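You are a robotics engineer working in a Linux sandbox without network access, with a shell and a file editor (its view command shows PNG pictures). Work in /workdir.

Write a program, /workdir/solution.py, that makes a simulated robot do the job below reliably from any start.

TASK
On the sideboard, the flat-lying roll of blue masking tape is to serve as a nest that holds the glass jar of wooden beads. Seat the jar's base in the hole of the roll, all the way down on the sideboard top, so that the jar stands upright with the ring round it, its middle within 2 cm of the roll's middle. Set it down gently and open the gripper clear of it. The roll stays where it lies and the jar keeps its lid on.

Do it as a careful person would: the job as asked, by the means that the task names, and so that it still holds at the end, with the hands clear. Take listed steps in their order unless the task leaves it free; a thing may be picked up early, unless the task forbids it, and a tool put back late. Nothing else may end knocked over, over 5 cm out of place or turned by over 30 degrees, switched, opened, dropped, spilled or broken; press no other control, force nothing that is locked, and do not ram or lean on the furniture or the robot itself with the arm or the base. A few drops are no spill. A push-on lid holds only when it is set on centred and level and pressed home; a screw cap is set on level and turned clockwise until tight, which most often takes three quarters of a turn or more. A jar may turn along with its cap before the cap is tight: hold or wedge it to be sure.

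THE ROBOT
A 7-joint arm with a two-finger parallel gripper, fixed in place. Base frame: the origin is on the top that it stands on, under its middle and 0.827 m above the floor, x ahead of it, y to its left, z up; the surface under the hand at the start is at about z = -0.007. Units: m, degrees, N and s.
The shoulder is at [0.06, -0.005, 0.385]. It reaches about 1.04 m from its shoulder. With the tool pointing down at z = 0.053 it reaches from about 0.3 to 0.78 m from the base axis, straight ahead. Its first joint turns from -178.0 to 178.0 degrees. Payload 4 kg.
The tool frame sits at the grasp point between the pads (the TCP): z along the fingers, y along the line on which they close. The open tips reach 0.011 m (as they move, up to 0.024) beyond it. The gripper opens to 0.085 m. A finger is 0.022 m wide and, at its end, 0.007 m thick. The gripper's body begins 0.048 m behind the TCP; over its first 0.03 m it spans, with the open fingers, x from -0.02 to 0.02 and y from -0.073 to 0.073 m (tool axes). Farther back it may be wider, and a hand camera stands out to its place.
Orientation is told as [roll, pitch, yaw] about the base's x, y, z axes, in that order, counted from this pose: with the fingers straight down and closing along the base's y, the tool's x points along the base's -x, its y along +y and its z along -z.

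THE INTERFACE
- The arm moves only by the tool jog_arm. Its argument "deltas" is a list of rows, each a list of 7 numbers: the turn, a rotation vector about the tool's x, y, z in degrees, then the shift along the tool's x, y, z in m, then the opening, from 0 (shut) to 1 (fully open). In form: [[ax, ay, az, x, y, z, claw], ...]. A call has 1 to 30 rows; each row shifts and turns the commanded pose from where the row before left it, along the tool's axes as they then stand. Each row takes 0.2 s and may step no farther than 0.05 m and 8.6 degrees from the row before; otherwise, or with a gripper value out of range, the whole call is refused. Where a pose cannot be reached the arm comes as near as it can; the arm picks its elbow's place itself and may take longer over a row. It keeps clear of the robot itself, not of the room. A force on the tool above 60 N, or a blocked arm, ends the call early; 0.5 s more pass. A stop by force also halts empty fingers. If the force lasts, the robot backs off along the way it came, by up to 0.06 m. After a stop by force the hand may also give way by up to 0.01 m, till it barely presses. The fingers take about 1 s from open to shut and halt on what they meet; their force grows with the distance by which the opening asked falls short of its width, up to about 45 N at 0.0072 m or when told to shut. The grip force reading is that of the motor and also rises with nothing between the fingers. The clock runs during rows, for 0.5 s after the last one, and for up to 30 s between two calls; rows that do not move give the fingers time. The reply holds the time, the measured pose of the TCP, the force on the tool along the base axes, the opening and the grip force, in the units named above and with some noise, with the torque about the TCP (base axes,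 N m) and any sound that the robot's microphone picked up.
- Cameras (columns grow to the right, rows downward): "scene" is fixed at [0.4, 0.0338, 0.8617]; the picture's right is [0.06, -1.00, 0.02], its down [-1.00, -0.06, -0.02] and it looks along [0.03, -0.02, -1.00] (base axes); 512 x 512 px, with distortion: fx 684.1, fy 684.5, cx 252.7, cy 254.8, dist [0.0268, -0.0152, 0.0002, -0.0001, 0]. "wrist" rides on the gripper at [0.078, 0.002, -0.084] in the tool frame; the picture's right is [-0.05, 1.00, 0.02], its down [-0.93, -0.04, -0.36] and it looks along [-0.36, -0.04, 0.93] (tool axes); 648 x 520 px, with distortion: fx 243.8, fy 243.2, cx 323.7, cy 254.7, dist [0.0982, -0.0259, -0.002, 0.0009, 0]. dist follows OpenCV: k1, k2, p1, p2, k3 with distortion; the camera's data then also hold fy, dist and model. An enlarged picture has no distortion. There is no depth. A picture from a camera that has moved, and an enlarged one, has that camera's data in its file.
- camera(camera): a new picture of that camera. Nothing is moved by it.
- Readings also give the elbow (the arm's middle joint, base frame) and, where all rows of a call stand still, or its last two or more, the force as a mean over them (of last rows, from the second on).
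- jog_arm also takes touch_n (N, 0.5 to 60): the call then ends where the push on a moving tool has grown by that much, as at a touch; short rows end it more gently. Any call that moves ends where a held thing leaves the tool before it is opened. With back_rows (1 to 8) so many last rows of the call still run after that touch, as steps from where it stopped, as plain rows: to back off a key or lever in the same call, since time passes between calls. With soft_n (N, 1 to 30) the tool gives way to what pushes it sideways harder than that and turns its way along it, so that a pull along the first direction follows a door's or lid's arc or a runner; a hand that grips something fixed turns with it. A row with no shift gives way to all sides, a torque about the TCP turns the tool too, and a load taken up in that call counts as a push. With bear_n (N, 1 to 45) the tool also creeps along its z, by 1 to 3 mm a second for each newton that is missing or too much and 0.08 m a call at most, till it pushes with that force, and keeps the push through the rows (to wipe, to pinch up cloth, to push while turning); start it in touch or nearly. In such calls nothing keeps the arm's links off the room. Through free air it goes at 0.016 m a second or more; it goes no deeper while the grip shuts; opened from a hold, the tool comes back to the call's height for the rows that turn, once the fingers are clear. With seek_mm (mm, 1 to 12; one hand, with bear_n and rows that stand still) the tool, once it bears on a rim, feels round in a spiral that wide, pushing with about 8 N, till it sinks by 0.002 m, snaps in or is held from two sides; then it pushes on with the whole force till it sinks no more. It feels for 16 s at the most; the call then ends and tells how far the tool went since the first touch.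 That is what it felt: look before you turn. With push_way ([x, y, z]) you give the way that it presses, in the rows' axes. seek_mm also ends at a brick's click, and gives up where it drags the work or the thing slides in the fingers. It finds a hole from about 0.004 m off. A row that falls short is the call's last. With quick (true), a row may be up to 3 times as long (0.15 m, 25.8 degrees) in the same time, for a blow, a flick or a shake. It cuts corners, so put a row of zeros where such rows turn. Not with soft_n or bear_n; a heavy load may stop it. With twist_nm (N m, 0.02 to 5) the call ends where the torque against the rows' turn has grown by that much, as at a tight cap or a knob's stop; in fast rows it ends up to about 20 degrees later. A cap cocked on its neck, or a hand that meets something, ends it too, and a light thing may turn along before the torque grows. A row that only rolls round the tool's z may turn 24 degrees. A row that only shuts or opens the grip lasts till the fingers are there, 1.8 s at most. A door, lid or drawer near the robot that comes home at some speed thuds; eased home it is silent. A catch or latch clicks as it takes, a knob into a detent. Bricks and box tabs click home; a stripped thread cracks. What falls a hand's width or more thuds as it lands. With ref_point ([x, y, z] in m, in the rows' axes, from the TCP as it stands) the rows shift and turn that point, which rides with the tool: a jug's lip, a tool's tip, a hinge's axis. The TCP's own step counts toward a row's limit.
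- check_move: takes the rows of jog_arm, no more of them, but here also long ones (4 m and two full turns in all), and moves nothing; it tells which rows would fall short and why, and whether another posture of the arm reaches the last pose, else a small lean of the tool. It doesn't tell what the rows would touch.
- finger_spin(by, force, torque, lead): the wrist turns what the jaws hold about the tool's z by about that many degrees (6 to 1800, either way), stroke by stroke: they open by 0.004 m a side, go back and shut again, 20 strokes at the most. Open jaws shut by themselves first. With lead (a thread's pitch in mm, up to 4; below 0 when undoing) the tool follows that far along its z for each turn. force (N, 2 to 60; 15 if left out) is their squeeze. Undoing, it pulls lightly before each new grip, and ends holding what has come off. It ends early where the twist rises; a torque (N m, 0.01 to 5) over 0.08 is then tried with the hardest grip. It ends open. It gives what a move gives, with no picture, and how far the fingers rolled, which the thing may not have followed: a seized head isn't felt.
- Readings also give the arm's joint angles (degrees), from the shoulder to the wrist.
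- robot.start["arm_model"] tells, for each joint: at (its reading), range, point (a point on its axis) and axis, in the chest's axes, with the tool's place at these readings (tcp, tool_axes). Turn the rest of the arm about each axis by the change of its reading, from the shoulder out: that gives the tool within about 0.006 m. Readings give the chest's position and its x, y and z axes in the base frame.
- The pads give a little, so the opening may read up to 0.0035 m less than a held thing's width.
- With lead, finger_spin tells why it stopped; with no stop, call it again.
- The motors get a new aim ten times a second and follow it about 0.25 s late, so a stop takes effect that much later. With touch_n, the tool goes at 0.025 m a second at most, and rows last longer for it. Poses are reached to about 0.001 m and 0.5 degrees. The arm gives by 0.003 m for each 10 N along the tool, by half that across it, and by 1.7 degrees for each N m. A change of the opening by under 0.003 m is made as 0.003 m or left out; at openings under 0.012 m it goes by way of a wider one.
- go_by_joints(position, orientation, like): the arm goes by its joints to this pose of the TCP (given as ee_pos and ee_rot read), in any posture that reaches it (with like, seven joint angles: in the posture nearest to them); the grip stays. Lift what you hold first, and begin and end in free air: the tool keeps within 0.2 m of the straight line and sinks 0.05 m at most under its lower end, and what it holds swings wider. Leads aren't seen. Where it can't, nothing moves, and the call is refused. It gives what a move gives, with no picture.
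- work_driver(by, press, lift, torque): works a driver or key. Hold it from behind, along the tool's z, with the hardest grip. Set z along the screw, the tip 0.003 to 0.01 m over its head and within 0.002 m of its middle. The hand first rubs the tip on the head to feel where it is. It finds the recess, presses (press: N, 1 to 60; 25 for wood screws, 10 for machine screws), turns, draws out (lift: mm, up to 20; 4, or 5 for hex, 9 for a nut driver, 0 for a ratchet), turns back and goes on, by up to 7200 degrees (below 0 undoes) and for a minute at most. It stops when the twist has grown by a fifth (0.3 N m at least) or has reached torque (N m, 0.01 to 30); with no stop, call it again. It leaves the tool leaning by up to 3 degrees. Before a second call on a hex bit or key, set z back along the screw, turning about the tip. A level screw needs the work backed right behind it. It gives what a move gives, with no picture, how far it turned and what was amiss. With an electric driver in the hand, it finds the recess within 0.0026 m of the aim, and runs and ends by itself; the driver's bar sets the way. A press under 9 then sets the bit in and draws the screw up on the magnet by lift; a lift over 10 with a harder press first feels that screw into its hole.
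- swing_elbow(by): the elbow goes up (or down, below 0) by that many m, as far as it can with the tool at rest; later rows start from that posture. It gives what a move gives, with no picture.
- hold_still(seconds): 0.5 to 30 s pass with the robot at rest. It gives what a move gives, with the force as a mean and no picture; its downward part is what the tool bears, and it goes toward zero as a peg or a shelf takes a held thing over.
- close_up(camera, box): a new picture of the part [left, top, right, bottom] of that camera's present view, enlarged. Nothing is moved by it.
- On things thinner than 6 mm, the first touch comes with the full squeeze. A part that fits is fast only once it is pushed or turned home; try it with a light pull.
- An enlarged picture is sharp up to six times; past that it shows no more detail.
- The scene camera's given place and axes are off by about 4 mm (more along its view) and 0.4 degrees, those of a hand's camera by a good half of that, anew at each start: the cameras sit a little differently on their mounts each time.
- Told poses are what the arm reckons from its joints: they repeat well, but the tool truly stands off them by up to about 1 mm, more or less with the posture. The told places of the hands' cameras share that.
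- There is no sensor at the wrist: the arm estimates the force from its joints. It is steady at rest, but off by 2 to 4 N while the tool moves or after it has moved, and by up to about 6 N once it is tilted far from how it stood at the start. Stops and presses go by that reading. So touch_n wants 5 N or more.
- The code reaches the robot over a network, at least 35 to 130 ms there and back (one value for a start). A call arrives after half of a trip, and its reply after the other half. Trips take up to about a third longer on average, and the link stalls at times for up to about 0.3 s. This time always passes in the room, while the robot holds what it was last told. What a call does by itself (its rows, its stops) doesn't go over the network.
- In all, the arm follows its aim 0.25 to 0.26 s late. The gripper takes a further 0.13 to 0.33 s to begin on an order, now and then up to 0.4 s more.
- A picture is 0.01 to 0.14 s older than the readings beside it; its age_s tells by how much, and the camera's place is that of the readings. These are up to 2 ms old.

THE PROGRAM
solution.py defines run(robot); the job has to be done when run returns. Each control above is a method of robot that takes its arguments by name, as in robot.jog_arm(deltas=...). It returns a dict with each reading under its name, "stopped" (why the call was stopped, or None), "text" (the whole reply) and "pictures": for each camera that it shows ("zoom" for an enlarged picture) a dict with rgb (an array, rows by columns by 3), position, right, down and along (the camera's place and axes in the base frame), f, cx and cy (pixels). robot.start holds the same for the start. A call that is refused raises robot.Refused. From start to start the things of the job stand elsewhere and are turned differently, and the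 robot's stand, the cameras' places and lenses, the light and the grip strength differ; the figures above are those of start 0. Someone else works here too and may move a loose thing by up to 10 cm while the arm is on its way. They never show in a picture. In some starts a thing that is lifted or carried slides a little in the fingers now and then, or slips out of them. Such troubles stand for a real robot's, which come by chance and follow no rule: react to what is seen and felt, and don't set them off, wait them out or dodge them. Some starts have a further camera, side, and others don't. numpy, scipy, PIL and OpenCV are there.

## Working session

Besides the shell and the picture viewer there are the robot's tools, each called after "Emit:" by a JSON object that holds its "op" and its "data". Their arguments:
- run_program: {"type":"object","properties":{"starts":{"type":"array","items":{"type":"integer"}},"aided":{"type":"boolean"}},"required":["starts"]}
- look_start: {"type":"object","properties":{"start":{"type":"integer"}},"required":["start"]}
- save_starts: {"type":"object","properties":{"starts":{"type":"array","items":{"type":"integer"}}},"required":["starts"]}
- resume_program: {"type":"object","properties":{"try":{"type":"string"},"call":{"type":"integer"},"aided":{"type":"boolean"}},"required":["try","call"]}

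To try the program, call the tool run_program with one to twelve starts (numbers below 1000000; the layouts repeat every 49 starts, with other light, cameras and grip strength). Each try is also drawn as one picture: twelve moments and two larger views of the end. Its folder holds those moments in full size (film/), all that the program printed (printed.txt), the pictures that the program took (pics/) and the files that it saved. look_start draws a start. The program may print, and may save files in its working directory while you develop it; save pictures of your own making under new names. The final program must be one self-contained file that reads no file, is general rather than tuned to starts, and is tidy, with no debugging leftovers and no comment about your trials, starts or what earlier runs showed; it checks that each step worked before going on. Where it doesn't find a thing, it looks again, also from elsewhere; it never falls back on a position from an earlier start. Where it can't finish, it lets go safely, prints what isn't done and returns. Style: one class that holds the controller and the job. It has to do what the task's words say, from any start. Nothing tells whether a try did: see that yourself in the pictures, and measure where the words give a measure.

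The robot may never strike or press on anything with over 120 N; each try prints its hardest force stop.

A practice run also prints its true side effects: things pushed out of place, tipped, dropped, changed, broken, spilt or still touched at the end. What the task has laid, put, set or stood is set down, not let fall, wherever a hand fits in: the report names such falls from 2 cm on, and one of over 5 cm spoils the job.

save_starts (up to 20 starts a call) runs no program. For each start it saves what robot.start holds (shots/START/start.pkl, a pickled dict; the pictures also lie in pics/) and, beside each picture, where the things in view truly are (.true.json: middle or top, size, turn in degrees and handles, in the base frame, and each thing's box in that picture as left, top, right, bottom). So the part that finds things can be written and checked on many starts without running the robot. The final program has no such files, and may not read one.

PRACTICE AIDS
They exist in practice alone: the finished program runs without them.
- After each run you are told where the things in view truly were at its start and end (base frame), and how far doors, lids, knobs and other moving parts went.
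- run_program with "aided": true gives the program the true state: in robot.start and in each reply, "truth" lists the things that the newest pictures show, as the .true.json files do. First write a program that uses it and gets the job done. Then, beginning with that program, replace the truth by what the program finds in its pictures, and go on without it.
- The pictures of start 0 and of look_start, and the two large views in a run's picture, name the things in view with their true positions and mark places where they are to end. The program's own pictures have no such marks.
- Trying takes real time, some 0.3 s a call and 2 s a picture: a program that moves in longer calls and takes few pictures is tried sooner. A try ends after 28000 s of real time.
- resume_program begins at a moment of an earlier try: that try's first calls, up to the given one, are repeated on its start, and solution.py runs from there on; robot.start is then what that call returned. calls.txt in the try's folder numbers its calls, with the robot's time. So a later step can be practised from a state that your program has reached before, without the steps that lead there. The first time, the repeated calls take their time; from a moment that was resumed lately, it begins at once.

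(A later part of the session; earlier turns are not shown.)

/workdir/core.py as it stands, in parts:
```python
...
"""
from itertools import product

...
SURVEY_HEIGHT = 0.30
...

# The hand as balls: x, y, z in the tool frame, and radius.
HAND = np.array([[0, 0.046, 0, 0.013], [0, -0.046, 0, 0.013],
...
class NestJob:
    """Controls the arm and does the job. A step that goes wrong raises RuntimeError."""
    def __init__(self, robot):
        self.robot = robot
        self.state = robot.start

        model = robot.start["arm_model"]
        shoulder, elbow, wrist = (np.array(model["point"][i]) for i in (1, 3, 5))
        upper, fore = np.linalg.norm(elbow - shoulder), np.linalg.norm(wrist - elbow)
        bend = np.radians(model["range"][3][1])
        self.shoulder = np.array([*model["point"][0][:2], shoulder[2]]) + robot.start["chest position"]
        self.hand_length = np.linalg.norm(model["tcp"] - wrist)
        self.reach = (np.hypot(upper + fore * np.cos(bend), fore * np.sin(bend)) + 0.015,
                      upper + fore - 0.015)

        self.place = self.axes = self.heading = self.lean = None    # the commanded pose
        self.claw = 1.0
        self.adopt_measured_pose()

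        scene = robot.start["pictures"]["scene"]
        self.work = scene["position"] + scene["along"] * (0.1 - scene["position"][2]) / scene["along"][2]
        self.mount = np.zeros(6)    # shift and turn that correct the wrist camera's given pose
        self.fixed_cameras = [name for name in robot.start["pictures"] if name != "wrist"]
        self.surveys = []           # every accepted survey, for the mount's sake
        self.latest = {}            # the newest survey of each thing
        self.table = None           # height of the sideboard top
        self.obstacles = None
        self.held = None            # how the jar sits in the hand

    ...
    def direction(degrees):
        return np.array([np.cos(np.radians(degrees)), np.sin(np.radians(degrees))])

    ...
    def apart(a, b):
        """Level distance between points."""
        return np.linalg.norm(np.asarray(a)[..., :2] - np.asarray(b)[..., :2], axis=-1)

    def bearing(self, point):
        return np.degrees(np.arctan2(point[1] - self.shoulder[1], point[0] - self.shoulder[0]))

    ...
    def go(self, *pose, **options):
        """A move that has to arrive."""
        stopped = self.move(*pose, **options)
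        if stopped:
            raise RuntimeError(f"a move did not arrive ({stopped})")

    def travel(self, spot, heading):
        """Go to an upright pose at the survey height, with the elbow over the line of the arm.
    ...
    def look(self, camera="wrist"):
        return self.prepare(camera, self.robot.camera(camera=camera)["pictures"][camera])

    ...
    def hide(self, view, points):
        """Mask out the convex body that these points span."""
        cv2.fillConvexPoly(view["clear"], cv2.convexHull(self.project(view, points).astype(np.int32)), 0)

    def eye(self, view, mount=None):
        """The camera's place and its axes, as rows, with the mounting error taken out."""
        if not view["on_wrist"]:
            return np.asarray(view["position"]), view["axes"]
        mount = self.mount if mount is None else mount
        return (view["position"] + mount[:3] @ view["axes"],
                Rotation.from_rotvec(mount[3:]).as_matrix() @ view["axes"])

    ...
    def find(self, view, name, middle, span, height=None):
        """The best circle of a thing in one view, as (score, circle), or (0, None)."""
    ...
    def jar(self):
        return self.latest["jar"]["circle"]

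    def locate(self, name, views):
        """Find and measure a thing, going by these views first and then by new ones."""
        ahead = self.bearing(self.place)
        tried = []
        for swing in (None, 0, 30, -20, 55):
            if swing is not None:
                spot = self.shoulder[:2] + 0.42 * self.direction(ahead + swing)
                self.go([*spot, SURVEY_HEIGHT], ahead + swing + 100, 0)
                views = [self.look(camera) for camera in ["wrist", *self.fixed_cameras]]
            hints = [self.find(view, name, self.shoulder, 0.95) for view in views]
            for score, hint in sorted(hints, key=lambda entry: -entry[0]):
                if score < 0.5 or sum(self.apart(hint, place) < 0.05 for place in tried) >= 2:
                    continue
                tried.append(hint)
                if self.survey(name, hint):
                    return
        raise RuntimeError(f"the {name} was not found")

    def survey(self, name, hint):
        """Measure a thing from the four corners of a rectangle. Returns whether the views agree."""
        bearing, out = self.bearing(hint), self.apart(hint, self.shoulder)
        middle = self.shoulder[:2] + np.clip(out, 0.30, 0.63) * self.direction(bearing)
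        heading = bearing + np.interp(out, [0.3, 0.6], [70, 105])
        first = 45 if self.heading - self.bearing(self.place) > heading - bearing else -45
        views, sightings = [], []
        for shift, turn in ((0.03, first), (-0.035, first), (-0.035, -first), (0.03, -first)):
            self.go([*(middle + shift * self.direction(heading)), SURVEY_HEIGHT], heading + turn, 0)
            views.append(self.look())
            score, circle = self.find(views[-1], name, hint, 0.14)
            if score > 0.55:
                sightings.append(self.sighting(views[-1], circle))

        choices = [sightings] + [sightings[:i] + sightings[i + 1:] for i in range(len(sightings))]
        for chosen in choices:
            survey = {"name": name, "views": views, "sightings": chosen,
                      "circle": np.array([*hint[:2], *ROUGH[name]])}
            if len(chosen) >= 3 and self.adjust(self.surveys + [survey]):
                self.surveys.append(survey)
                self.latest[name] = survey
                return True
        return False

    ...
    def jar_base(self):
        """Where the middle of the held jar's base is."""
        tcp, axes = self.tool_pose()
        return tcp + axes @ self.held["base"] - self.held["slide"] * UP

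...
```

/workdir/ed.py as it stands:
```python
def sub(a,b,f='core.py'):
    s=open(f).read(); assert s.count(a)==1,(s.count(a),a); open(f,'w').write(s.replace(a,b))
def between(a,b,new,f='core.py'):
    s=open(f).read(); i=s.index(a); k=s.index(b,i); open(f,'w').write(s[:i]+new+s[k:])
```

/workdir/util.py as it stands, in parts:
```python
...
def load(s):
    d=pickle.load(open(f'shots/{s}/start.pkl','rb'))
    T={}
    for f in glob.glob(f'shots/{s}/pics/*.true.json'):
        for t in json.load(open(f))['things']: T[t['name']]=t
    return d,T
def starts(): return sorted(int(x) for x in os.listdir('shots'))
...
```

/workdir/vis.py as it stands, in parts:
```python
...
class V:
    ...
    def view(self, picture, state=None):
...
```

```bash
cd /workdir && cat -n core.py | sed -n 420,900p
```

```text
   420	        slope_x, slope_y = np.meshgrid(*[np.arange(-half, half + 1) / focal] * 2)
   421	        eyes = [self.eye(view)[0] for view in views]
   422	        textures, contrasts = [], []
   423	        for view, eye in zip(views, eyes):
   424	            colour, seen = self.sample(view, eye[0] + slope_x, eye[1] + slope_y, eye[2] - 1)
   425	            grey = colour.mean(2)
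   426	            detail = (grey - cv2.GaussianBlur(grey, (0, 0), 2.5))
   427	            detail *= cv2.erode(seen.astype(np.uint8), np.ones((9, 9)))
   428	            contrasts.append(np.abs(detail))
   429	            textures.append(detail / np.sqrt(cv2.blur(detail * detail, (7, 7)) + 0.006 ** 2))
   430	
   431	        nearness, levels = np.linspace(0.7, 7.5, 130), np.arange(130, dtype=np.int16)
   432	        clouds = []
   433	        for own, (eye, texture) in enumerate(zip(eyes, textures)):
   434	            power = cv2.blur(texture * texture, (9, 9)) + 0.02
   435	            match = np.ones((len(nearness), *texture.shape), np.float32)
   436	            for other, (level, depth) in product((own - 1, (own + 1) % len(views)), enumerate(1 / nearness)):
   437	                other_depth = depth + eyes[other][2] - eye[2]
   438	                scale = depth / other_depth
   439	                shift = half * (1 - scale) + focal * (eye - eyes[other])[:2] / other_depth
   440	                moved = cv2.warpAffine(textures[other], np.c_[scale * np.eye(2), shift], texture.shape,
   441	                                       flags=cv2.INTER_LINEAR | cv2.WARP_INVERSE_MAP)
   442	                likeness = cv2.blur(texture * moved, (9, 9))
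   443	                likeness /= np.sqrt(power * (cv2.blur(moved * moved, (9, 9)) + 0.02))
   444	                np.minimum(match[level], likeness, out=match[level])
   445	            level = match[1:-1].argmax(0) + 1
   446	            below, best, above = (np.take_along_axis(match, level[None] + i, 0)[0] for i in (-1, 0, 1))
   447	            match[np.abs(levels[:, None, None] - level.astype(np.int16)) <= 4] = 0
   448	            sure = (best > 0.7) & (best > match.max(0) + 0.15) & (contrasts[own] > 0.008)
   449	            peak = level + 0.5 * (above - below) / np.maximum(2 * best - above - below, 1e-3)
   450	            rays = np.c_[slope_x[sure], slope_y[sure], -np.ones(sure.sum())]
   451	            clouds.append(eye + rays / np.interp(peak[sure], levels, nearness)[:, None])
   452	
   453	        # A point counts only where another view's matching has found points as well.
   454	        kept = []
   455	        for own, cloud in enumerate(clouds):
   456	            others = cKDTree(np.vstack(clouds[:own] + clouds[own + 1:]))
   457	            kept.append(cloud[others.query(cloud, k=[6], distance_upper_bound=0.006)[0][:, 0] < 0.006])
   458	        return np.vstack(kept), np.repeat(eyes, [len(cloud) for cloud in kept], axis=0)
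   459	
   460	    @staticmethod
   461	    def clusters(points, gap):
   462	        """A label for each point; points within gap of each other share theirs."""
   463	        tree = cKDTree(points)
   464	        return connected_components(tree.sparse_distance_matrix(tree, gap, output_type="coo_matrix"))[1]
   465	
   466	    def map_surroundings(self):
   467	        """Measure the sideboard's height, and model everything else on it as solid columns."""
   468	        clouds = [self.point_cloud(survey["views"]) for survey in self.latest.values()]
   469	        points, eyes = (np.vstack(part) for part in zip(*clouds))
   470	        in_roll = self.apart(points, self.roll) < ROLL_OUTSIDE * self.roll[3] + 0.015
   471	        in_jar = self.apart(points, self.jar) < self.jar[3] + 0.012
   472	        other = ~(in_roll & (points[:, 2] < self.roll[2] + 0.02)) & ~in_jar
   473	
   474	        self.table = self.roll[2] - ROLL_HEIGHT * self.roll[3]
   475	        level = points[other & (np.abs(points[:, 2] - self.table) < 0.007), 2]
   476	        if len(level) > 200:
   477	            self.table = np.median(level)
   478	
   479	        raised = np.flatnonzero(other & (points[:, 2] > self.table + 0.013))
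   480	        raised = raised[np.unique(np.round(points[raised] / VOXEL), axis=0, return_index=True)[1]]
   481	        label = self.clusters(points[raised], 0.012)
   482	        raised = raised[np.bincount(label)[label] >= 40]
   483	        solid = [points[raised]]
   484	        tall = raised[points[raised, 2] > self.table + 0.035]
   485	        label = self.clusters(points[tall, :2], 0.03)
   486	        for group in (tall[label == i] for i in np.unique(label)):
   487	            solid.append(self.block_behind(points[group], eyes[group]))
   488	
   489	        tops = np.unique(np.round(np.vstack(solid) / VOXEL), axis=0)
   490	        columns = np.vstack([tops[tops[:, 2] >= drop] - drop * UP for drop in range(0, 52, 2)])
   491	        self.obstacles = cKDTree(VOXEL * np.unique(columns, axis=0))
   492	
   493	    def block_behind(self, points, eyes):
   494	        """The top of the block that a tall, wide face belongs to: plain sides give no points."""
   495	        normals = self.direction(np.arange(180)).T
   496	        counts = [np.histogram(points[:, :2] @ normal, 500, (-1.5, 1.5))[0] for normal in normals]
   497	        normal = normals[np.square(counts).sum(1).argmax()]
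   498	        normal = normal * np.sign(np.median((eyes - points)[:, :2] @ normal))
   499	        sideways = np.array([-normal[1], normal[0]])
   500	        out, along = points[:, :2] @ normal, points[:, :2] @ sideways
   501	        top = np.percentile(points[:, 2], 99)
   502	        if top < self.jar[2] or np.ptp(along) < 0.08:
   503	            return np.empty((0, 3))
   504	        out, along = np.meshgrid(np.median(out) - np.arange(0, 0.16, 0.01),
   505	                                 np.linspace(along.min() - 0.008, along.max() + 0.008, 30))
   506	        flat = np.outer(out, normal) + np.outer(along, sideways)
   507	        return np.c_[flat, np.full(len(flat), top + 0.02)]
   508	
   509	    # -------------------------------------------------------------- planning
   510	
   511	    def clearance(self, place, heading, lean, with_jar=False):
   512	        """The least gap between the hand, or the jar in it, and the things around."""
   513	        balls = np.c_[place + HAND[:, :3] @ self.attitude(heading, lean).T, HAND[:, 3]]
   514	        if with_jar:
   515	            drops = np.linspace(0, self.jar[2] - self.table - 0.02, 5) - GRIP_DEPTH
   516	            balls = np.vstack([balls, [[*(place - drop * UP), self.jar[3]] for drop in drops]])
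   517	        gaps = self.obstacles.query(balls[:, :3], distance_upper_bound=0.12)[0] - balls[:, 3]
   518	        return min(gaps.min(), 0.06)
   519	
   520	    def best_heading(self, spot, lean):
   521	        """The heading that reaches a spot with most room for the hand, as (cost, heading)."""
   522	        low = np.array([*spot[:2], self.jar[2] - GRIP_DEPTH])
   523	        high = np.array([*spot[:2], self.jar[2] + HOVER])
   524	        options = [(np.inf, None)]
   525	        for turn in range(-160, 161, 10):
   526	            heading = self.bearing(spot) + turn
   527	            if all(self.apart(self.into_reach(p, heading, lean), p) < 0.001 for p in (low, high)):
   528	                gap = self.clearance(low, heading, lean)
   529	                options.append(((max(0.045 - gap, 0) / 0.015) ** 2 + abs(turn - 70) / 150, heading))
   530	        return min(options, key=lambda option: option[0])
   531	
   532	    def plan_grip(self):
   533	        """The heading at the jar, and a lean that suits both the jar's place and the roll's."""
   534	        options = []
   535	        for lean in (0, 10, 16, 22, 30):
   536	            cost, heading = self.best_heading(self.jar, lean)
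   537	            options.append((cost + self.best_heading(self.roll, lean)[0] + lean / 10, heading, lean))
   538	        cost, heading, lean = min(options, key=lambda option: option[0])
   539	        if np.isinf(cost):
   540	            raise RuntimeError("the jar or the roll is out of reach")
   541	        return heading, lean
   542	
   543	    def plan_route(self, spot):
   544	        """Poses (x, y, heading) that take the jar to a spot, past the things around."""
   545	        heading = self.best_heading(spot, self.lean)[1]
   546	        if heading is None:
   547	            raise RuntimeError("the place for the jar is out of reach in this grip")
   548	        start, end = np.array([*self.place[:2], self.heading]), np.array([*spot[:2], heading])
   549	        across = np.array([start[1] - end[1], end[0] - start[0], 0]) / max(self.apart(start, end), 1e-6)
   550	        standing = self.jar[2] - GRIP_DEPTH
   551	
   552	        def cost(via):
   553	            poses = np.vstack([np.linspace(start, via, 9), np.linspace(via, end, 9)])
   554	            gaps = np.array([[self.clearance(np.array([*pose[:2], z]), pose[2], self.lean, with_jar=True)
   555	                              for z in (standing + 0.035, standing)] for pose in poses])
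   556	            tight = np.maximum([0.025, 0.005] - gaps, 0) @ [10, 1]
   557	            return self.apart(start, via) + self.apart(via, end) + tight.max() + tight.mean()
   558	
   559	        vias = [start + (end - start) * [along, along, turned] + aside * across
   560	                for aside in (0, 0.02, -0.02, 0.04, -0.04, 0.07, -0.07, 0.11, -0.11)
   561	                for along, turned in ((0.5, 0.5), (0.25, 0), (0.25, 0.5), (0.75, 0.5), (0.75, 1))]
   562	        return [min(vias, key=lambda via: round(cost(via), 3)), end]
   563	
   564	    # ---------------------------------------------------- the jar in the hand
   565	
   566	    def lid_profile(self, view):
   567	        """Colour steps down the side of the held jar that faces the camera, a quarter mm apart."""
   568	        tcp, axes = view["tool"]
   569	        top = tcp + axes @ self.held["lid"]
   570	        outward = self.jar[3] * self.direction(self.heading + np.linspace(-35, 35, 29))
   571	        heights = top[2] + np.arange(0.012, -0.06, -0.00025)[:, None]
   572	        colour = self.sample(view, top[0] + outward[0], top[1] + outward[1], heights)[0]
   573	        red, green, blue = np.gradient(cv2.GaussianBlur(colour, (1, 0), 0, sigmaY=2), axis=0).mean(1).T
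   574	        return np.c_[0.4 * green, (red + green) / 2 - blue].astype(np.float32)
   575	
   576	    def check_hold(self):
   577	        """Make sure of the grip and measure how far the jar has slid. Returns the view taken."""
   578	        if self.state["grip_width"] < self.held["width"] - 0.008:
   579	            raise RuntimeError("the jar slipped out of the fingers")
   580	        view = self.look()
   581	        match = cv2.matchTemplate(self.lid_profile(view), self.held["profile"][32:112], cv2.TM_CCORR_NORMED)
   582	        self.held["slide"] = (int(match.argmax()) - 32) * 0.00025
   583	        base = self.jar_base()
   584	        rim = base[:2] + (self.jar[3] + 0.001) * self.direction(np.arange(0, 360, 15)).T
   585	        top = base[2] + self.held["height"]
   586	        self.hide(view, np.array([[*point, z] for point in rim for z in (base[2] + 0.003, top)]))
   587	        return view
   588	
   589	    def jar_base(self):
   590	        """Where the middle of the held jar's base is."""
   591	        tcp, axes = self.tool_pose()
   592	        return tcp + axes @ self.held["base"] - self.held["slide"] * UP
   593	
   594	    def place_for(self, base):
   595	        """The place to command so that the held jar's base comes to this point."""
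   596	        return self.place + base - self.jar_base()
   597	
   598	    # --------------------------------------------------------------- the job
   599	
   600	    def pick_up(self):
   601	        """Grip the jar. Returns False, with the hand still open, if it is no longer there."""
   602	        heading, lean = self.plan_grip()
   603	        self.go(self.into_reach(np.array([*self.jar[:2], TRAVEL_HEIGHT]), heading, lean), heading, lean)
   604	        self.go(self.jar[:3] + HOVER * UP, speed=0.1)
   605	        view = self.look()
   606	        circle, share = self.trace(view, "jar", self.jar)
   607	        sightings = self.latest["jar"]["sightings"]
   608	        sightings.append(self.sighting(view, circle))
   609	        if share < 0.5 or not self.adjust(self.surveys):
   610	            sightings.pop()
   611	            return False
   612	
   613	        self.go(self.jar[:3] + 0.025 * UP, speed=0.05)
   614	        self.go(self.jar[:3] - GRIP_DEPTH * UP, speed=0.05, touch=8)
   615	        circle, share = self.trace(self.look(), "jar", self.jar, keep_radius=True)
   616	        if share < 0.12 or self.apart(circle, self.jar) > 0.004:
   617	            return False
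   618	
   619	        self.set_claw(0.0)
   620	        if self.state["grip_width"] > 2 * self.jar[3] + 0.0025:
   621	            # The knuckles have met the lid before the pads met the glass.
   622	            self.set_claw(1.0)
   623	            self.go(self.place + 0.006 * UP, speed=0.03)
   624	            self.set_claw(0.0)
   625	        if abs(self.state["grip_width"] - 2 * self.jar[3]) > 0.006:
   626	            raise RuntimeError("the fingers did not close on the jar")
   627	
   628	        tcp, axes = self.tool_pose()
   629	        height = min(s["circle"][2] for s in self.surveys if s["name"] == "jar") - self.table
   630	        self.held = {"width": self.state["grip_width"], "height": height, "slide": 0.0,
   631	                     "lid": (self.jar[:3] - tcp) @ axes, "base": (self.jar[:3] - height * UP - tcp) @ axes}
   632	        self.held["profile"] = self.lid_profile(self.look())
   633	        return True
   634	
   635	    def keep_aloft(self, max_slide):
   636	        """Bring the jar's base to just over the height of the roll. Returns the last view."""
   637	        view = self.check_hold()
   638	        for _ in range(4):
   639	            if self.held["slide"] > max_slide:
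   640	                raise RuntimeError("the jar has slid too far in the fingers")
   641	            missing = self.roll[2] + CARRY_GAP - self.jar_base()[2]
   642	            if missing < 0.003:
   643	                break
   644	            self.go(self.place + missing * UP, speed=0.05)
   645	            view = self.check_hold()
   646	        return view
   647	
   648	    def carry(self, spot, max_slide=MAX_SLIDE):
   649	        """Take the jar to over a spot in stages, short ones above the roll, checking the hold."""
   650	        route = self.plan_route(spot)
   651	        view = self.keep_aloft(max_slide)
   652	        for goal in route:
   653	            share = 0
   654	            while share < 1:
   655	                here = np.array([*self.place[:2], self.heading])
   656	                to_roll = self.apart(here, self.roll) - ROLL_OUTSIDE * self.roll[3] - self.jar[3]
   657	                stage, left = np.clip(to_roll - 0.005, 0.035, 0.12), self.apart(here, goal)
   658	                share = 1 if left < stage + 0.01 else stage / left
   659	                x, y, heading = here + share * (goal - here)
   660	                self.go([x, y, self.place[2]], heading, speed=0.08)
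   661	                view = self.keep_aloft(max_slide)
   662	        return view
   663	
   664	    def sight_roll(self, view):
   665	        """Where the roll lies now, going by a view with the jar in the hand."""
   666	        circle, share = self.trace(view, "roll", self.roll, keep_radius=True)
   667	        if share > 0.3:
   668	            return circle
   669	        for _, rough in self.candidates(view, "roll", self.roll, 0.14, self.roll[2]):
   670	            circle, share = self.trace(view, "roll", [*rough[:3], self.roll[3]], keep_radius=True)
   671	            if share > 0.2:
   672	                return circle
   673	        for camera in self.fixed_cameras:
   674	            score, circle = self.find(self.look(camera), "roll", self.roll, 0.14, self.roll[2])
   675	            if score > 0.35:
   676	                return np.array([*circle[:3], self.roll[3]])
   677	        raise RuntimeError("the roll is no longer in sight")
   678	
   679	    def centre_over_roll(self, view):
   680	        """Follow the roll until the wrist camera shows it right under the jar."""
   681	        for _ in range(4):
   682	            self.latest["roll"] = dict(self.latest["roll"], circle=self.sight_roll(view))
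   683	            if self.apart(self.roll, self.jar_base()) < 0.008:
   684	                return
   685	            view = self.carry(self.roll)
   686	        raise RuntimeError("the jar could not be centred over the roll")
   687	
   688	    def lower(self):
   689	        """Lower the jar slowly until it bears on something. Returns its height over the sideboard."""
   690	        for _ in range(3):
   691	            drop = self.jar_base()[2] - self.table + 0.008
   692	            if self.move(self.place - drop * UP, speed=0.012, touch=6):
   693	                self.check_hold()
   694	                return self.jar_base()[2] - self.table
   695	        raise RuntimeError("the jar met nothing to stand on")
   696	
   697	    def seat(self):
   698	        """Carry the jar to the roll and lower it through the hole, down to the sideboard."""
   699	        view = self.carry(self.roll)
   700	        for nudge, turn in ((0, 0), (0, 0), (0.003, 0), (0.003, 180), (0.003, 90), (0.003, 270)):
   701	            self.centre_over_roll(view)
   702	            aim = self.roll[:2] + nudge * self.direction(self.heading + turn)
   703	            for gap in (0.009, 0.005):
   704	                self.move(self.place_for([*aim, self.roll[2] + gap]), speed=0.02, touch=8)
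   705	            if self.lower() < 0.007:
   706	                return
   707	            view = self.keep_aloft(MAX_SLIDE)
   708	        raise RuntimeError("the jar would not go into the roll")
   709	
   710	    def free_spot(self):
   711	        """The nearest bare place on the way back to where the jar was picked up."""
   712	        for spot in np.linspace(self.place[:2], self.jar[:2], 25):
   713	            place = np.array([*spot, self.jar[2] - GRIP_DEPTH])
   714	            if (self.apart(spot, self.roll) > ROLL_OUTSIDE * self.roll[3] + self.jar[3] + 0.008
   715	                    and self.clearance(place, self.heading, self.lean, with_jar=True) > 0.012):
   716	                return spot
   717	        return self.jar[:2]
   718	
   719	    def let_go(self):
   720	        self.held = None
   721	        self.set_claw(1.0)
   722	        if self.state["grip_width"] < 0.082:
   723	            self.state = self.robot.hold_still(seconds=1.0)
   724	        self.rise()
   725	
   726	    def back_out(self):
   727	        """After a setback, stand the jar on the bare top if it is still held, and clear the hand."""
   728	        if self.held and self.state["grip_width"] > self.held["width"] - 0.008:
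   729	            try:
   730	                spot = self.free_spot()
   731	                if self.apart(spot, self.place) > 0.005:
   732	                    self.carry(spot, max_slide=np.inf)
   733	                self.lower()
   734	            except RuntimeError as setback:
   735	                print(f"While setting the jar down: {setback}.")
   736	        if self.state["grip_width"] < 0.04:
   737	            self.rise()
   738	        self.let_go()
   739	
   740	    def is_seated(self):
   741	        """Whether the measured lid is over the roll's middle and as low as on the bare top."""
   742	        lowest = min(survey["circle"][2] for survey in self.surveys if survey["name"] == "jar")
   743	        return self.apart(self.jar, self.roll) < 0.008 and self.jar[2] < lowest + 0.008
   744	
   745	    def run(self):
   746	        views = [self.prepare(*entry) for entry in self.robot.start["pictures"].items()]
   747	        trouble = "the jar was not seen standing in the roll"
   748	        self.rise()
   749	        for rounds_left in reversed(range(8)):
   750	            try:
   751	                self.locate("roll", views)
   752	                fixed = [self.look(camera) for camera in self.fixed_cameras]
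   753	                self.locate("jar", fixed + self.latest["roll"]["views"][::3])
   754	                if self.is_seated():
   755	                    print("Done: the jar stands in the roll, "
   756	                          f"{1000 * self.apart(self.jar, self.roll):.0f} mm off its middle.")
   757	                    return
   758	                if not rounds_left:
   759	                    break
   760	                self.map_surroundings()
   761	                if self.pick_up():
   762	                    self.seat()
   763	                self.let_go()
   764	            except RuntimeError as setback:
   765	                trouble = str(setback)
   766	                print(f"Setback: {trouble}.")
   767	                self.back_out()
   768	            views = [self.look(camera) for camera in ["wrist", *self.fixed_cameras]]
   769	        print(f"Not done: the jar is not seated in the roll, because {trouble}.")
   770	
   771	
   772	def run(robot):
   773	    NestJob(robot).run()
```

```bash
cd /workdir && cat shim.py tr2.py ed.py util.py t3.py; ls; ls runs
```

```text
class _Spy:
    def __init__(s, robot):
        s._r = robot; s.start = robot.start; s.Refused = robot.Refused; s.log = []; s.last = robot.start; s.T = {}; s.job = None
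        s.note('start', robot.start)
    def note(s, tag, rep):
        tr = rep.get('truth') or []
        for t in (tr['things'] if isinstance(tr, dict) else tr): s.T[t['name']] = t
        if 'ee_pos' in rep: s.last = rep
        T = dict(s.T); j = s.job
        if j: T['_est'] = {**{k: v['circle'].copy() for k, v in j.latest.items()}, 'table': j.table, 'slide': j.held and j.held['slide'], 'mount': j.mount.copy(), 'heading': j.heading, 'lean': j.lean}
        s.log.append((tag, rep, {k: v for k, v in s.last.items() if k != 'pictures'}, T))
    def __getattr__(s, name):
        import sys
        def call(**kw):
            f = sys._getframe(1); names = []
            while f and f.f_code.co_name != 'run': names.append(f.f_code.co_name); f = f.f_back
            rep = getattr(s._r, name)(**kw); s.note('/'.join(names[::-1]), rep); return rep
        return call


def run(robot):
    import pickle
    spy = _Spy(robot); spy.job = NestJob(spy)
    try: spy.job.run()
    finally: pickle.dump(spy.log, open('log.pkl', 'wb'))
import sys,pickle,numpy as np
np.set_printoptions(suppress=True)
verbose='-v' in sys.argv
for d in [a for a in sys.argv[1:] if a!='-v']:
    L=pickle.load(open(d+'/log.pkl','rb')); print(d,len(L),open(d+'/printed.txt').read().strip().replace('\n',' | ')[:600])
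    prev=None
    for t,r,l,T in L[1:]:
        e=T['_est']; sl=e['slide']
        odd=(r['stopped'] and 'lower' not in t) or (sl is not None and prev is not None and abs(sl-prev)>.002); prev=sl
        if verbose or odd or 'set_claw' in t:
            j=T.get('bead jar'); m=T.get('masking tape')
            print('  ',t[-34:],l['t'],l['ee_pos'],'j7',l['joint angles'][6],'lean',round(e['lean']),'w',l['grip_width'],'sl',sl and round(sl*1e3,1),*(('J',j['centre'],j['tilt'],'M',m and m['centre'][:2]) if j else ()),(r['stopped'] or '')[:70])
def sub(a,b,f='core.py'):
    s=open(f).read(); assert s.count(a)==1,(s.count(a),a); open(f,'w').write(s.replace(a,b))
def between(a,b,new,f='core.py'):
    s=open(f).read(); i=s.index(a); k=s.index(b,i); open(f,'w').write(s[:i]+new+s[k:])
import pickle, json, glob, os, numpy as np, cv2
def load(s):
    d=pickle.load(open(f'shots/{s}/start.pkl','rb'))
    T={}
    for f in glob.glob(f'shots/{s}/pics/*.true.json'):
        for t in json.load(open(f))['things']: T[t['name']]=t
    return d,T
def starts(): return sorted(int(x) for x in os.listdir('shots'))
def sheet(ims,n,name):
    h=max(i.shape[0] for i in ims); w=max(i.shape[1] for i in ims)
    r=(len(ims)+n-1)//n
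    S=np.zeros((r*h,n*w,3),np.uint8)
    for k,i in enumerate(ims): S[k//n*h:k//n*h+i.shape[0],k%n*w:k%n*w+i.shape[1]]=i
    cv2.imwrite(name,S[...,::-1])
def lab(im,t):
    im=np.ascontiguousarray(im).copy(); cv2.putText(im,str(t),(5,20),0,0.7,(255,255,0),2); return im
from util import *
from core import *
import sys,time,types
def job_from(L):
    r=types.SimpleNamespace(start=L[0][1]); return NestJob(r)
def drawmap(j,T,pts=None,route=None):
    c=(j.jar[:2]+j.roll[:2])/2; S=600; k=800
    im=np.full((S*3//4,S,3),255,np.uint8)
    px=lambda P:(int(S/2+(P[0]-c[0])*k),int(S*.28-(P[1]-c[1])*k))
    O=j.obstacles.data; O=O[np.argsort(O[:,2])]
    col=cv2.applyColorMap(np.clip(O[:,2]/.22*255,0,255).astype(np.uint8)[:,None],cv2.COLORMAP_JET)[:,0,::-1]
    for p,q in zip(O,col): cv2.circle(im,px(p),2,tuple(int(x) for x in q),-1)
    for n in ('notions chest','kitchen scale'):
        if n in T:
            t=T[n]; B=cv2.boxPoints((tuple(t['centre'][:2]),tuple(t['size'][:2]),t['yaw']))
            cv2.polylines(im,[np.array([px(b) for b in B])],True,(0,0,0))
    cv2.circle(im,px(j.jar),int(j.jar[3]*k),(200,150,0)); cv2.circle(im,px(j.roll),int(j.roll[3]*1.38*k),(0,0,200))
    h,l=j.plan_grip(); j.place=j.jar[:3].copy(); j.heading=h; j.lean=l; t0=time.time(); R=j.plan_route(j.roll)
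    print('  plan',round(h-j.bearing(j.jar)),l,round(R[1][2]-j.bearing(j.roll)),round(time.time()-t0,2))
    for P in ([*j.jar[:2],h],R[1]):
        for b in HAND: cv2.circle(im,px(np.array([*P[:2],0])+j.attitude(P[2],l)@b[:3]),int(b[3]*k),(150,150,150))
    cv2.polylines(im,[np.array([px(j.jar),px(R[0]),px(R[1])])],False,(255,0,255))
    return im
if __name__=='__main__':
  ims=[]
  for d in sorted(glob.glob('runs/004*')):
    L=pickle.load(open(d+'/log.pkl','rb')); j=job_from(L); V={}
    for t,r,l,T in L[1:]:
        if 'wrist' in r.get('pictures',{}):
            j.state=l; V.setdefault(t,[]).append(j.prepare('wrist',r['pictures']['wrist'])); V[t][-1]['st']=l
            if t=='hover': T0=T
    print(d)
    for name,key,vs in (('roll','masking tape',V['survey'][:4]),('jar','lid',V['survey'][3:]+V['hover'])):
        tr=np.array([*T0[key]['centre'][:2],T0[key]['foot_top_z'][1],T0[key]['size'][0]/2])
        F=[j.find(v,name,tr,.14) for v in vs]
        s={'name':name,'views':vs[:3] if name=='roll' else vs[1:4],'sightings':[j.sighting(v,f[1]) for v,f in zip(vs,F) if f[0]>.55],'circle':np.array([*tr[:2],*ROUGH[name]]),'tr':tr}
        ok=j.adjust(j.surveys+[s]); j.surveys.append(s); j.latest[name]=s
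        print('  ',name,[round(float(f[0]),2) for f in F],ok,[np.round((q['circle']-q['tr'])*1e3,1) for q in j.surveys],np.round(j.mount*1e3,1))
    c,q=j.trace(V['pre'][0],'jar',j.jar,True); print('   pre',np.round((c-j.jar)*1e3,1),q)
    t0=time.time(); j.map_surroundings(); print('   table',round(j.table-T0['masking tape']['foot_top_z'][0],4),time.time()-t0)
    v=V['held'][0]; j.state=v['st']; j.adopt_measured_pose(); tcp,axes=j.tool_pose(); height=j.jar[2]-j.table
    j.held={"width": j.state["grip_width"], "height": height, "slide": 0.0,"lid": (j.jar[:3] - tcp) @ axes, "base": (j.jar[:3] - height * UP - tcp) @ axes}
    j.held['profile']=j.lid_profile(v); out=''
    for t in ('lifted','mid','over','in'):
        v=V[t][0]; j.state=v['st']; j.adopt_measured_pose(); j.look=lambda:v; j.check_hold()
        m=cv2.matchTemplate(j.lid_profile(v), j.held["profile"][32:112], cv2.TM_CCORR_NORMED).max()
        out+=f" {t} {j.held['slide']*1e3:.1f} ({m:.2f})"
        if t=='over': c,q=j.trace(v,'roll',j.roll,True); out+=f' roll {np.round((c-j.roll)[:2]*1e3,1)} {q:.2f}'
    print('  ',out)
    ims.append(lab(drawmap(j,T0),d[-7:]))
  sheet(ims,3,'pics/a.png')
aided_probe.py
core.py
ed.py
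pics
runs
shim.py
shots
solution.py
start0
t1.py
t2.py
t3.py
tr2.py
trace.py
util.py
vis.py
003_start7
004_start0
004_start16
004_start17
004_start21
004_start23
004_start4
005_start10
005_start17
005_start31
005_start4
006_start15
```

```bash
cd /workdir && cat > t4.py <<'E'
from util import *
from core import *
import types,time
for s in starts():
    d,T=load(s); j=NestJob(types.SimpleNamespace(start=d))
    out=f"{s:2d} hand {j.bearing(j.place):5.0f} z{j.place[2]:.2f} j7 {d['joint angles'][6]:5.0f} j3 {d['joint angles'][2]:4.0f}"
    for n in ('bead jar','masking tape'):
        if n in T: out+=f" {n[:4]} {j.bearing(T[n]['centre']):5.0f} {j.apart(T[n]['centre'],j.shoulder):.2f}"
        else: out+=f" {n[:4]}     -    -"
    for c in j.fixed_cameras:
        p=d['pictures'][c]; w=np.array(p['position'])+np.array(p['along'])*(0.1-p['position'][2])/p['along'][2]
        out+=f" | {c} dn{-p['along'][2]:.2f} b{j.bearing(w):5.0f} r{j.apart(w,j.shoulder):.2f} dj{j.apart(w,T['bead jar']['centre']) if 'bead jar' in T else -1:.2f} dr{j.apart(w,T['masking tape']['centre']) if 'masking tape' in T else -1:.2f}"
    print(out)
E
sed -i 's/^from itertools import product/from contextlib import suppress\nfrom itertools import product/' core.py; python t4.py
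```

```text
 0 hand   -23 z0.32 j7  -140 j3   37 bead    -4 0.48 mask    10 0.47 | scene dn1.00 b    3 r0.36 dj0.13 dr0.12
 1 hand    25 z0.29 j7   138 j3  -37 bead    20 0.33 mask    -0 0.62 | scene dn0.39 b  -29 r0.35 dj0.29 dr0.35 | side dn0.99 b    9 r0.35 dj0.07 dr0.28
 2 hand   -31 z0.32 j7  -138 j3   24 bead     5 0.35 mask     -    - | scene dn0.94 b   -4 r0.41 dj0.08 dr-1.00 | side dn0.89 b   12 r0.37 dj0.05 dr-1.00
 3 hand   -34 z0.32 j7  -136 j3   22 bead    -1 0.37 mask     -    - | scene dn0.93 b  -11 r0.45 dj0.10 dr-1.00 | side dn0.94 b  -11 r0.39 dj0.07 dr-1.00
 4 hand   -37 z0.23 j7  -134 j3   14 bead    17 0.31 mask     -    - | scene dn0.35 b  -24 r0.50 dj0.33 dr-1.00 | side dn0.96 b  -10 r0.44 dj0.21 dr-1.00
 5 hand   -35 z0.19 j7  -116 j3   36 bead    13 0.37 mask    -3 0.63 | scene dn0.95 b   -6 r0.36 dj0.12 dr0.28 | side dn0.94 b    7 r0.43 dj0.08 dr0.22
 6 hand    10 z0.28 j7   140 j3  -53 bead    16 0.34 mask    11 0.66 | scene dn0.99 b   16 r0.37 dj0.03 dr0.29
 7 hand    16 z0.29 j7   140 j3  -47 bead    24 0.31 mask    14 0.60 | scene dn0.16 b  -34 r0.72 dj0.61 dr0.54 | side dn0.98 b   12 r0.35 dj0.08 dr0.25
 8 hand    72 z0.29 j7   103 j3  -10 bead    52 0.52 mask    44 0.70 | scene dn0.99 b   46 r0.47 dj0.07 dr0.23 | side dn0.82 b   59 r0.46 dj0.08 dr0.28
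 9 hand   -45 z0.20 j7  -131 j3    5 bead    12 0.26 mask    -5 0.62 | scene dn0.18 b  -72 r0.54 dj0.57 dr0.64 | side dn0.97 b   -3 r0.32 dj0.10 dr0.30
10 hand    28 z0.22 j7   137 j3  -24 bead    11 0.57 mask    -1 0.65 | scene dn0.97 b    2 r0.48 dj0.12 dr0.17
11 hand    26 z0.30 j7   137 j3  -37 bead     4 0.49 mask    -3 0.63 | scene dn0.96 b    4 r0.42 dj0.08 dr0.22 | side dn0.78 b   -5 r0.37 dj0.14 dr0.26
12 hand    31 z0.30 j7   137 j3  -28 bead    21 0.37 mask    16 0.59 | scene dn0.92 b   26 r0.34 dj0.04 dr0.26
13 hand    30 z0.28 j7   137 j3  -26 bead    16 0.42 mask     3 0.58 | scene dn0.93 b   16 r0.36 dj0.06 dr0.24 | side dn0.90 b    0 r0.35 dj0.12 dr0.23
14 hand    13 z0.27 j7   139 j3  -54 bead     9 0.37 mask    -7 0.53 | scene dn0.90 b   -7 r0.41 dj0.11 dr0.12 | side dn0.96 b   -5 r0.38 dj0.09 dr0.15
15 hand    35 z0.24 j7   134 j3  -19 bead     5 0.33 mask     3 0.47 | scene dn0.98 b   11 r0.29 dj0.05 dr0.19
16 hand    33 z0.25 j7   139 j3  -17 bead    -2 0.24 mask     7 0.53 | scene dn1.00 b    6 r0.38 dj0.14 dr0.15
17 hand    35 z0.32 j7   137 j3  -18 bead    -8 0.44 mask     7 0.56 | scene dn1.00 b    1 r0.39 dj0.08 dr0.18
18 hand   -12 z0.32 j7  -144 j3   51 bead    27 0.29 mask     4 0.69 | scene dn0.26 b  -29 r0.47 dj0.39 dr0.39 | side dn0.98 b    8 r0.37 dj0.13 dr0.33
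19 hand    31 z0.29 j7   140 j3  -19 bead     1 0.41 mask    -3 0.62 | scene dn1.00 b   -1 r0.40 dj0.01 dr0.22
20 hand    25 z0.30 j7   138 j3  -36 bead    20 0.38 mask     6 0.52 | scene dn1.00 b   13 r0.33 dj0.07 dr0.20
21 hand   -86 z0.22 j7   -92 j3    3 bead   -89 0.26 mask   -89 0.73 | scene dn0.94 b  -92 r0.50 dj0.24 dr0.23 | side dn0.93 b  -86 r0.36 dj0.09 dr0.37
22 hand    23 z0.22 j7   137 j3  -32 bead     9 0.38 mask    -4 0.55 | scene dn1.00 b   -1 r0.34 dj0.08 dr0.21 | side dn0.81 b   12 r0.32 dj0.07 dr0.26
23 hand    27 z0.32 j7   139 j3  -36 bead    23 0.38 mask     6 0.58 | scene dn0.98 b   13 r0.33 dj0.08 dr0.25
24 hand   -23 z0.19 j7  -114 j3   54 bead    22 0.39 mask     -    - | scene dn0.95 b   12 r0.32 dj0.10 dr-1.00 | side dn0.96 b   16 r0.42 dj0.05 dr-1.00
25 hand   -13 z0.30 j7  -141 j3   53 bead    13 0.39 mask    11 0.55 | scene dn0.99 b   14 r0.43 dj0.05 dr0.12 | side dn0.79 b    0 r0.33 dj0.10 dr0.24
26 hand    20 z0.21 j7   136 j3  -35 bead    18 0.25 mask     5 0.45 | scene dn0.98 b    6 r0.29 dj0.07 dr0.16 | side dn0.80 b   -2 r0.22 dj0.09 dr0.23
27 hand     6 z0.22 j7   142 j3  -56 bead    -6 0.27 mask     2 0.66 | scene dn0.98 b   -2 r0.46 dj0.20 dr0.20
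28 hand   -17 z0.31 j7  -141 j3   46 bead     7 0.29 mask    -7 0.53 | scene dn0.94 b  -17 r0.30 dj0.12 dr0.24
29 hand   -27 z0.32 j7  -137 j3   36 bead     3 0.41 mask    -5 0.66 | scene dn0.93 b   -6 r0.45 dj0.08 dr0.21 | side dn0.94 b   -8 r0.40 dj0.08 dr0.27
30 hand    22 z0.30 j7   140 j3  -38 bead    11 0.34 mask    -2 0.69 | scene dn0.24 b  -51 r0.23 dj0.30 dr0.56 | side dn0.96 b   -1 r0.39 dj0.09 dr0.30
31 hand    37 z0.27 j7   138 j3  -10 bead    82 0.27 mask    56 0.55 | scene dn0.40 b   24 r0.32 dj0.29 dr0.33 | side dn0.98 b   61 r0.30 dj0.11 dr0.26
32 hand    73 z0.23 j7   102 j3   -9 bead    63 0.50 mask    64 0.61 | scene dn0.96 b   71 r0.42 dj0.10 dr0.20 | side dn0.91 b   66 r0.52 dj0.03 dr0.09
33 hand    50 z0.22 j7   126 j3   -6 bead    13 0.26 mask     -    - | scene dn0.98 b    0 r0.38 dj0.14 dr-1.00
34 hand   -12 z0.29 j7  -146 j3   44 bead    15 0.59 mask     3 0.62 | scene dn0.97 b    2 r0.46 dj0.17 dr0.16
```

```bash
cd /workdir && cat > e1.py <<'E'
from ed import *
sub('''        scene = robot.start["pictures"]["scene"]
        self.work = scene["position"] + scene["along"] * (0.1 - scene["position"][2]) / scene["along"][2]
        self.mount = np.zeros(6)    # shift and turn that correct the wrist camera's given pose
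        self.fixed_cameras = [name for name in robot.start["pictures"] if name != "wrist"]
''','''        pictures = robot.start["pictures"]
        self.fixed_cameras = [name for name in pictures if name != "wrist"]
        steepest = min((pictures[name] for name in self.fixed_cameras), key=lambda view: view["along"][2])
        eye, along = np.array(steepest["position"]), np.array(steepest["along"])
        self.work = eye - along * eye[2] / along[2]     # the middle of the workplace

        self.mount = np.zeros(6)    # shift and turn that correct the wrist camera's given pose
''')
sub('''        self.latest = {}            # the newest survey of each thing
''','''        self.latest = {}            # the newest survey of each thing
        self.expected = {}          # where each thing was last seen or left
''')
between('    def locate(self, name, views):','    def survey(self','''    def locate(self, name, views):
        """Find and measure a thing: where it is expected, then by these views, then by new ones."""
        if name in self.expected and self.survey(name, self.expected[name]):
            return
        tried = []
        for lookout in (None, *LOOKOUTS):
            if lookout:
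                bearing = self.bearing(self.work) + lookout[0]
                self.travel(self.shoulder[:2] + lookout[1] * self.direction(bearing), bearing + lookout[2])
                views = [self.look(camera) for camera in ["wrist", *self.fixed_cameras]]
            hints = [self.find(view, name, self.work, 0.55) for view in views]
            for score, hint in sorted(hints, key=lambda entry: -entry[0]):
                if score < 0.5 or sum(self.apart(hint, place) < 0.05 for place in tried) >= 1 + (score > 0.62):
                    continue
                tried.append(hint)
                if self.survey(name, hint):
                    return
        raise RuntimeError(f"the {name} was not found")

''')
sub('''            self.go([*(middle + shift * self.direction(heading)), SURVEY_HEIGHT], heading + turn, 0)''',
'''            self.travel(middle + shift * self.direction(heading), heading + turn)''')
sub('''                self.latest[name] = survey
''','''                self.latest[name], self.expected[name] = survey, survey["circle"]
''')
sub('''# The hand as balls''','''# Places to search from: bearing from the workplace's middle, distance out, and the hand's turn.
LOOKOUTS = ((0, 0.42, 100), (15, 0.58, 140), (-5, 0.58, 60), (25, 0.33, 60))

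# The hand as balls''')
sub('''        base = self.jar_base()
        rim = base[:2] + (self.jar[3] + 0.001) * self.direction(np.arange(0, 360, 15)).T
        top = base[2] + self.held["height"]
        self.hide(view, np.array([[*point, z] for point in rim for z in (base[2] + 0.003, top)]))
        return view
''','''        self.expected["jar"] = base = self.jar_base()
        self.hide_jar(view, base, base[2] + self.held["height"])
        return view
''')
sub('''    def eye(self, view, mount=None):''','''    def hide_jar(self, view, base, top):
        rim = base[:2] + (self.jar[3] + 0.001) * self.direction(np.arange(0, 360, 15)).T
        self.hide(view, np.array([[*point, z] for point in rim for z in (base[2] + 0.003, top)]))

    def eye(self, view, mount=None):''')
E
python e1.py && python tr2.py -v runs/005_start10 | tail -42 | cut -c1-200 | head -40
```

```text
   locate/survey/look 172.7 [0.6836, 0.0258, 0.2964] j7 142.7 lean 0 w 0.0851 sl None J [0.707, -0.01, 0.057] 0 M [0.707, -0.008] 
   locate/survey/go/move 173.8 [0.699, -0.0367, 0.2963] j7 148.8 lean 0 w 0.0851 sl None J [0.707, -0.01, 0.057] 0 M [0.707, -0.008] 
   locate/survey/look 173.8 [0.699, -0.0367, 0.2963] j7 148.8 lean 0 w 0.0851 sl None J [0.707, -0.01, 0.057] 0 M [0.707, -0.008] 
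   locate/survey/go/move 177.4 [0.6997, -0.0366, 0.2963] j7 64.6 lean 0 w 0.0851 sl None J [0.707, -0.01, 0.057] 0 M [0.707, -0.008] 
   locate/survey/look 177.4 [0.6997, -0.0366, 0.2963] j7 64.6 lean 0 w 0.0851 sl None J [0.707, -0.01, 0.057] 0 M [0.707, -0.008] 
   locate/survey/go/move 178.7 [0.6828, 0.0256, 0.2966] j7 59.9 lean 0 w 0.0851 sl None J [0.707, -0.01, 0.057] 0 M [0.707, -0.008] 
   locate/survey/look 178.7 [0.6828, 0.0256, 0.2966] j7 59.9 lean 0 w 0.0851 sl None J [0.707, -0.01, 0.057] 0 M [0.707, -0.008] 
   locate/go/move 183.4 [0.0585, 0.4204, 0.3012] j7 83.4 lean 0 w 0.0851 sl None J [0.707, -0.01, 0.057] 0 M [0.707, -0.008] 
   locate/look 183.4 [0.0585, 0.4204, 0.3012] j7 83.4 lean 0 w 0.0851 sl None J [0.707, -0.01, 0.057] 0 M [0.707, -0.008] 
   locate/look 183.4 [0.0585, 0.4204, 0.3012] j7 83.4 lean 0 w 0.0851 sl None J [0.707, -0.01, 0.057] 0 M [0.707, -0.008] 
   locate/survey/go/move 190.2 [0.6826, 0.0265, 0.297] j7 59.4 lean 0 w 0.0851 sl None J [0.707, -0.01, 0.057] 0 M [0.707, -0.008] 
   locate/survey/look 190.2 [0.6826, 0.0265, 0.297] j7 59.4 lean 0 w 0.0851 sl None J [0.707, -0.01, 0.057] 0 M [0.707, -0.008] 
   locate/survey/go/move 191.6 [0.6991, -0.0361, 0.2962] j7 64.4 lean 0 w 0.0851 sl None J [0.707, -0.01, 0.057] 0 M [0.707, -0.008] 
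   locate/survey/look 191.6 [0.6991, -0.0361, 0.2962] j7 64.4 lean 0 w 0.0851 sl None J [0.707, -0.01, 0.057] 0 M [0.707, -0.008] 
   locate/survey/go/move 195.8 [0.6992, -0.0364, 0.2963] j7 148.3 lean 0 w 0.0851 sl None J [0.707, -0.01, 0.057] 0 M [0.707, -0.008] 
   locate/survey/look 195.8 [0.6992, -0.0364, 0.2963] j7 148.3 lean 0 w 0.0851 sl None J [0.707, -0.01, 0.057] 0 M [0.707, -0.008] 
   locate/survey/go/move 197.0 [0.6828, 0.026, 0.2972] j7 141.8 lean 0 w 0.0851 sl None J [0.707, -0.01, 0.057] 0 M [0.707, -0.008] 
   locate/survey/look 197.0 [0.6828, 0.026, 0.2972] j7 141.8 lean 0 w 0.0851 sl None J [0.707, -0.01, 0.057] 0 M [0.707, -0.008] 
   locate/go/move 202.4 [-0.1503, 0.3639, 0.3019] j7 75.6 lean 0 w 0.0851 sl None J [0.707, -0.01, 0.057] 0 M [0.707, -0.008] 
   locate/look 202.4 [-0.1503, 0.3639, 0.3019] j7 75.6 lean 0 w 0.0851 sl None J [0.707, -0.01, 0.057] 0 M [0.707, -0.008] 
   locate/look 202.4 [-0.1503, 0.3639, 0.3019] j7 75.6 lean 0 w 0.0851 sl None J [0.707, -0.01, 0.057] 0 M [0.707, -0.008] 
   locate/go/move 207.1 [0.2025, 0.3956, 0.3003] j7 83.2 lean 0 w 0.0851 sl None J [0.707, -0.01, 0.057] 0 M [0.707, -0.008] 
   locate/look 207.1 [0.2025, 0.3956, 0.3003] j7 83.2 lean 0 w 0.0851 sl None J [0.707, -0.01, 0.057] 0 M [0.707, -0.008] 
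   locate/look 207.1 [0.2025, 0.3956, 0.3003] j7 83.2 lean 0 w 0.0851 sl None J [0.707, -0.01, 0.057] 0 M [0.707, -0.008] 
   locate/go/move 213.7 [-0.284, 0.2418, 0.3025] j7 59.8 lean 0 w 0.0851 sl None J [0.707, -0.01, 0.057] 0 M [0.707, -0.008] 
   locate/look 213.7 [-0.284, 0.2418, 0.3025] j7 59.8 lean 0 w 0.0851 sl None J [0.707, -0.01, 0.057] 0 M [0.707, -0.008] 
   locate/look 213.7 [-0.284, 0.2418, 0.3025] j7 59.8 lean 0 w 0.0851 sl None J [0.707, -0.01, 0.057] 0 M [0.707, -0.008] 
   back_out/let_go/set_claw 216.4 [-0.284, 0.2418, 0.3025] j7 59.8 lean 0 w 0.0851 sl None J [0.707, -0.01, 0.057] 0 M [0.707, -0.008] 
   look 216.4 [-0.284, 0.2418, 0.3025] j7 59.8 lean 0 w 0.0851 sl None J [0.707, -0.01, 0.057] 0 M [0.707, -0.008] 
   look 216.4 [-0.284, 0.2418, 0.3025] j7 59.8 lean 0 w 0.0851 sl None J [0.707, -0.01, 0.057] 0 M [0.707, -0.008] 
   locate/survey/go/move 220.4 [-0.1398, 0.2093, 0.3022] j7 17.8 lean 0 w 0.0851 sl None J [0.707, -0.01, 0.057] 0 M [0.707, -0.008] 
   back_out/let_go/set_claw 221.6 [-0.1397, 0.2094, 0.3021] j7 17.9 lean 0 w 0.0851 sl None J [0.707, -0.01, 0.057] 0 M [0.707, -0.008] 
   look 221.6 [-0.1397, 0.2094, 0.3021] j7 17.9 lean 0 w 0.0851 sl None J [0.707, -0.01, 0.057] 0 M [0.707, -0.008] 
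   look 221.6 [-0.1397, 0.2094, 0.3021] j7 17.9 lean 0 w 0.0851 sl None J [0.707, -0.01, 0.057] 0 M [0.707, -0.008] 
   locate/survey/go/move 223.9 [-0.1397, 0.2094, 0.3021] j7 17.9 lean 0 w 0.0851 sl None J [0.707, -0.01, 0.057] 0 M [0.707, -0.008] 
   back_out/let_go/set_claw 225.1 [-0.1397, 0.2094, 0.3021] j7 17.9 lean 0 w 0.0851 sl None J [0.707, -0.01, 0.057] 0 M [0.707, -0.008] 
   look 225.1 [-0.1397, 0.2094, 0.3021] j7 17.9 lean 0 w 0.0851 sl None J [0.707, -0.01, 0.057] 0 M [0.707, -0.008] 
   look 225.1 [-0.1397, 0.2094, 0.3021] j7 17.9 lean 0 w 0.0851 sl None J [0.707, -0.01, 0.057] 0 M [0.707, -0.008] 
   locate/survey/go/move 227.3 [-0.1397, 0.2094, 0.3021] j7 17.9 lean 0 w 0.0851 sl None J [0.707, -0.01, 0.057] 0 M [0.707, -0.008] 
   back_out/let_go/set_claw 228.5 [-0.1397, 0.2094, 0.3021] j7 17.9 lean 0 w 0.0851 sl None J [0.707, -0.01, 0.057] 0 M [0.707, -0.008] 
```

```bash
cd /workdir && grep -n "suppress\|LOOKOUTS\|expected\|hide_jar\|self.work" core.py && sed -n '/def is_seated/,$p' core.py && python -c "import core"
```

```text
10:from contextlib import suppress
38:LOOKOUTS = ((0, 0.42, 100), (15, 0.58, 140), (-5, 0.58, 60), (25, 0.33, 60))
72:        self.work = eye - along * eye[2] / along[2]     # the middle of the workplace
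77:        self.expected = {}          # where each thing was last seen or left
168:            with suppress(self.robot.Refused):
214:    def hide_jar(self, view, base, top):
359:        """Find and measure a thing: where it is expected, then by these views, then by new ones."""
360:        if name in self.expected and self.survey(name, self.expected[name]):
363:        for lookout in (None, *LOOKOUTS):
365:                bearing = self.bearing(self.work) + lookout[0]
368:            hints = [self.find(view, name, self.work, 0.55) for view in views]
397:                self.latest[name], self.expected[name] = survey, survey["circle"]
596:        self.expected["jar"] = base = self.jar_base()
597:        self.hide_jar(view, base, base[2] + self.held["height"])
    def is_seated(self):
        """Whether the measured lid is over the roll's middle and as low as on the bare top."""
        lowest = min(survey["circle"][2] for survey in self.surveys if survey["name"] == "jar")
        return self.apart(self.jar, self.roll) < 0.008 and self.jar[2] < lowest + 0.008

    def run(self):
        views = [self.prepare(*entry) for entry in self.robot.start["pictures"].items()]
        trouble = "the jar was not seen standing in the roll"
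        self.rise()
        for rounds_left in reversed(range(8)):
            try:
                self.locate("roll", views)
                fixed = [self.look(camera) for camera in self.fixed_cameras]
                self.locate("jar", fixed + self.latest["roll"]["views"][::3])
                if self.is_seated():
                    print("Done: the jar stands in the roll, "
                          f"{1000 * self.apart(self.jar, self.roll):.0f} mm off its middle.")
                    return
                if not rounds_left:
                    break
                self.map_surroundings()
                if self.pick_up():
                    self.seat()
                self.let_go()
            except RuntimeError as setback:
                trouble = str(setback)
                print(f"Setback: {trouble}.")
                self.back_out()
            views = [self.look(camera) for camera in ["wrist", *self.fixed_cameras]]
        print(f"Not done: the jar is not seated in the roll, because {trouble}.")


def run(robot):
    NestJob(robot).run()
```

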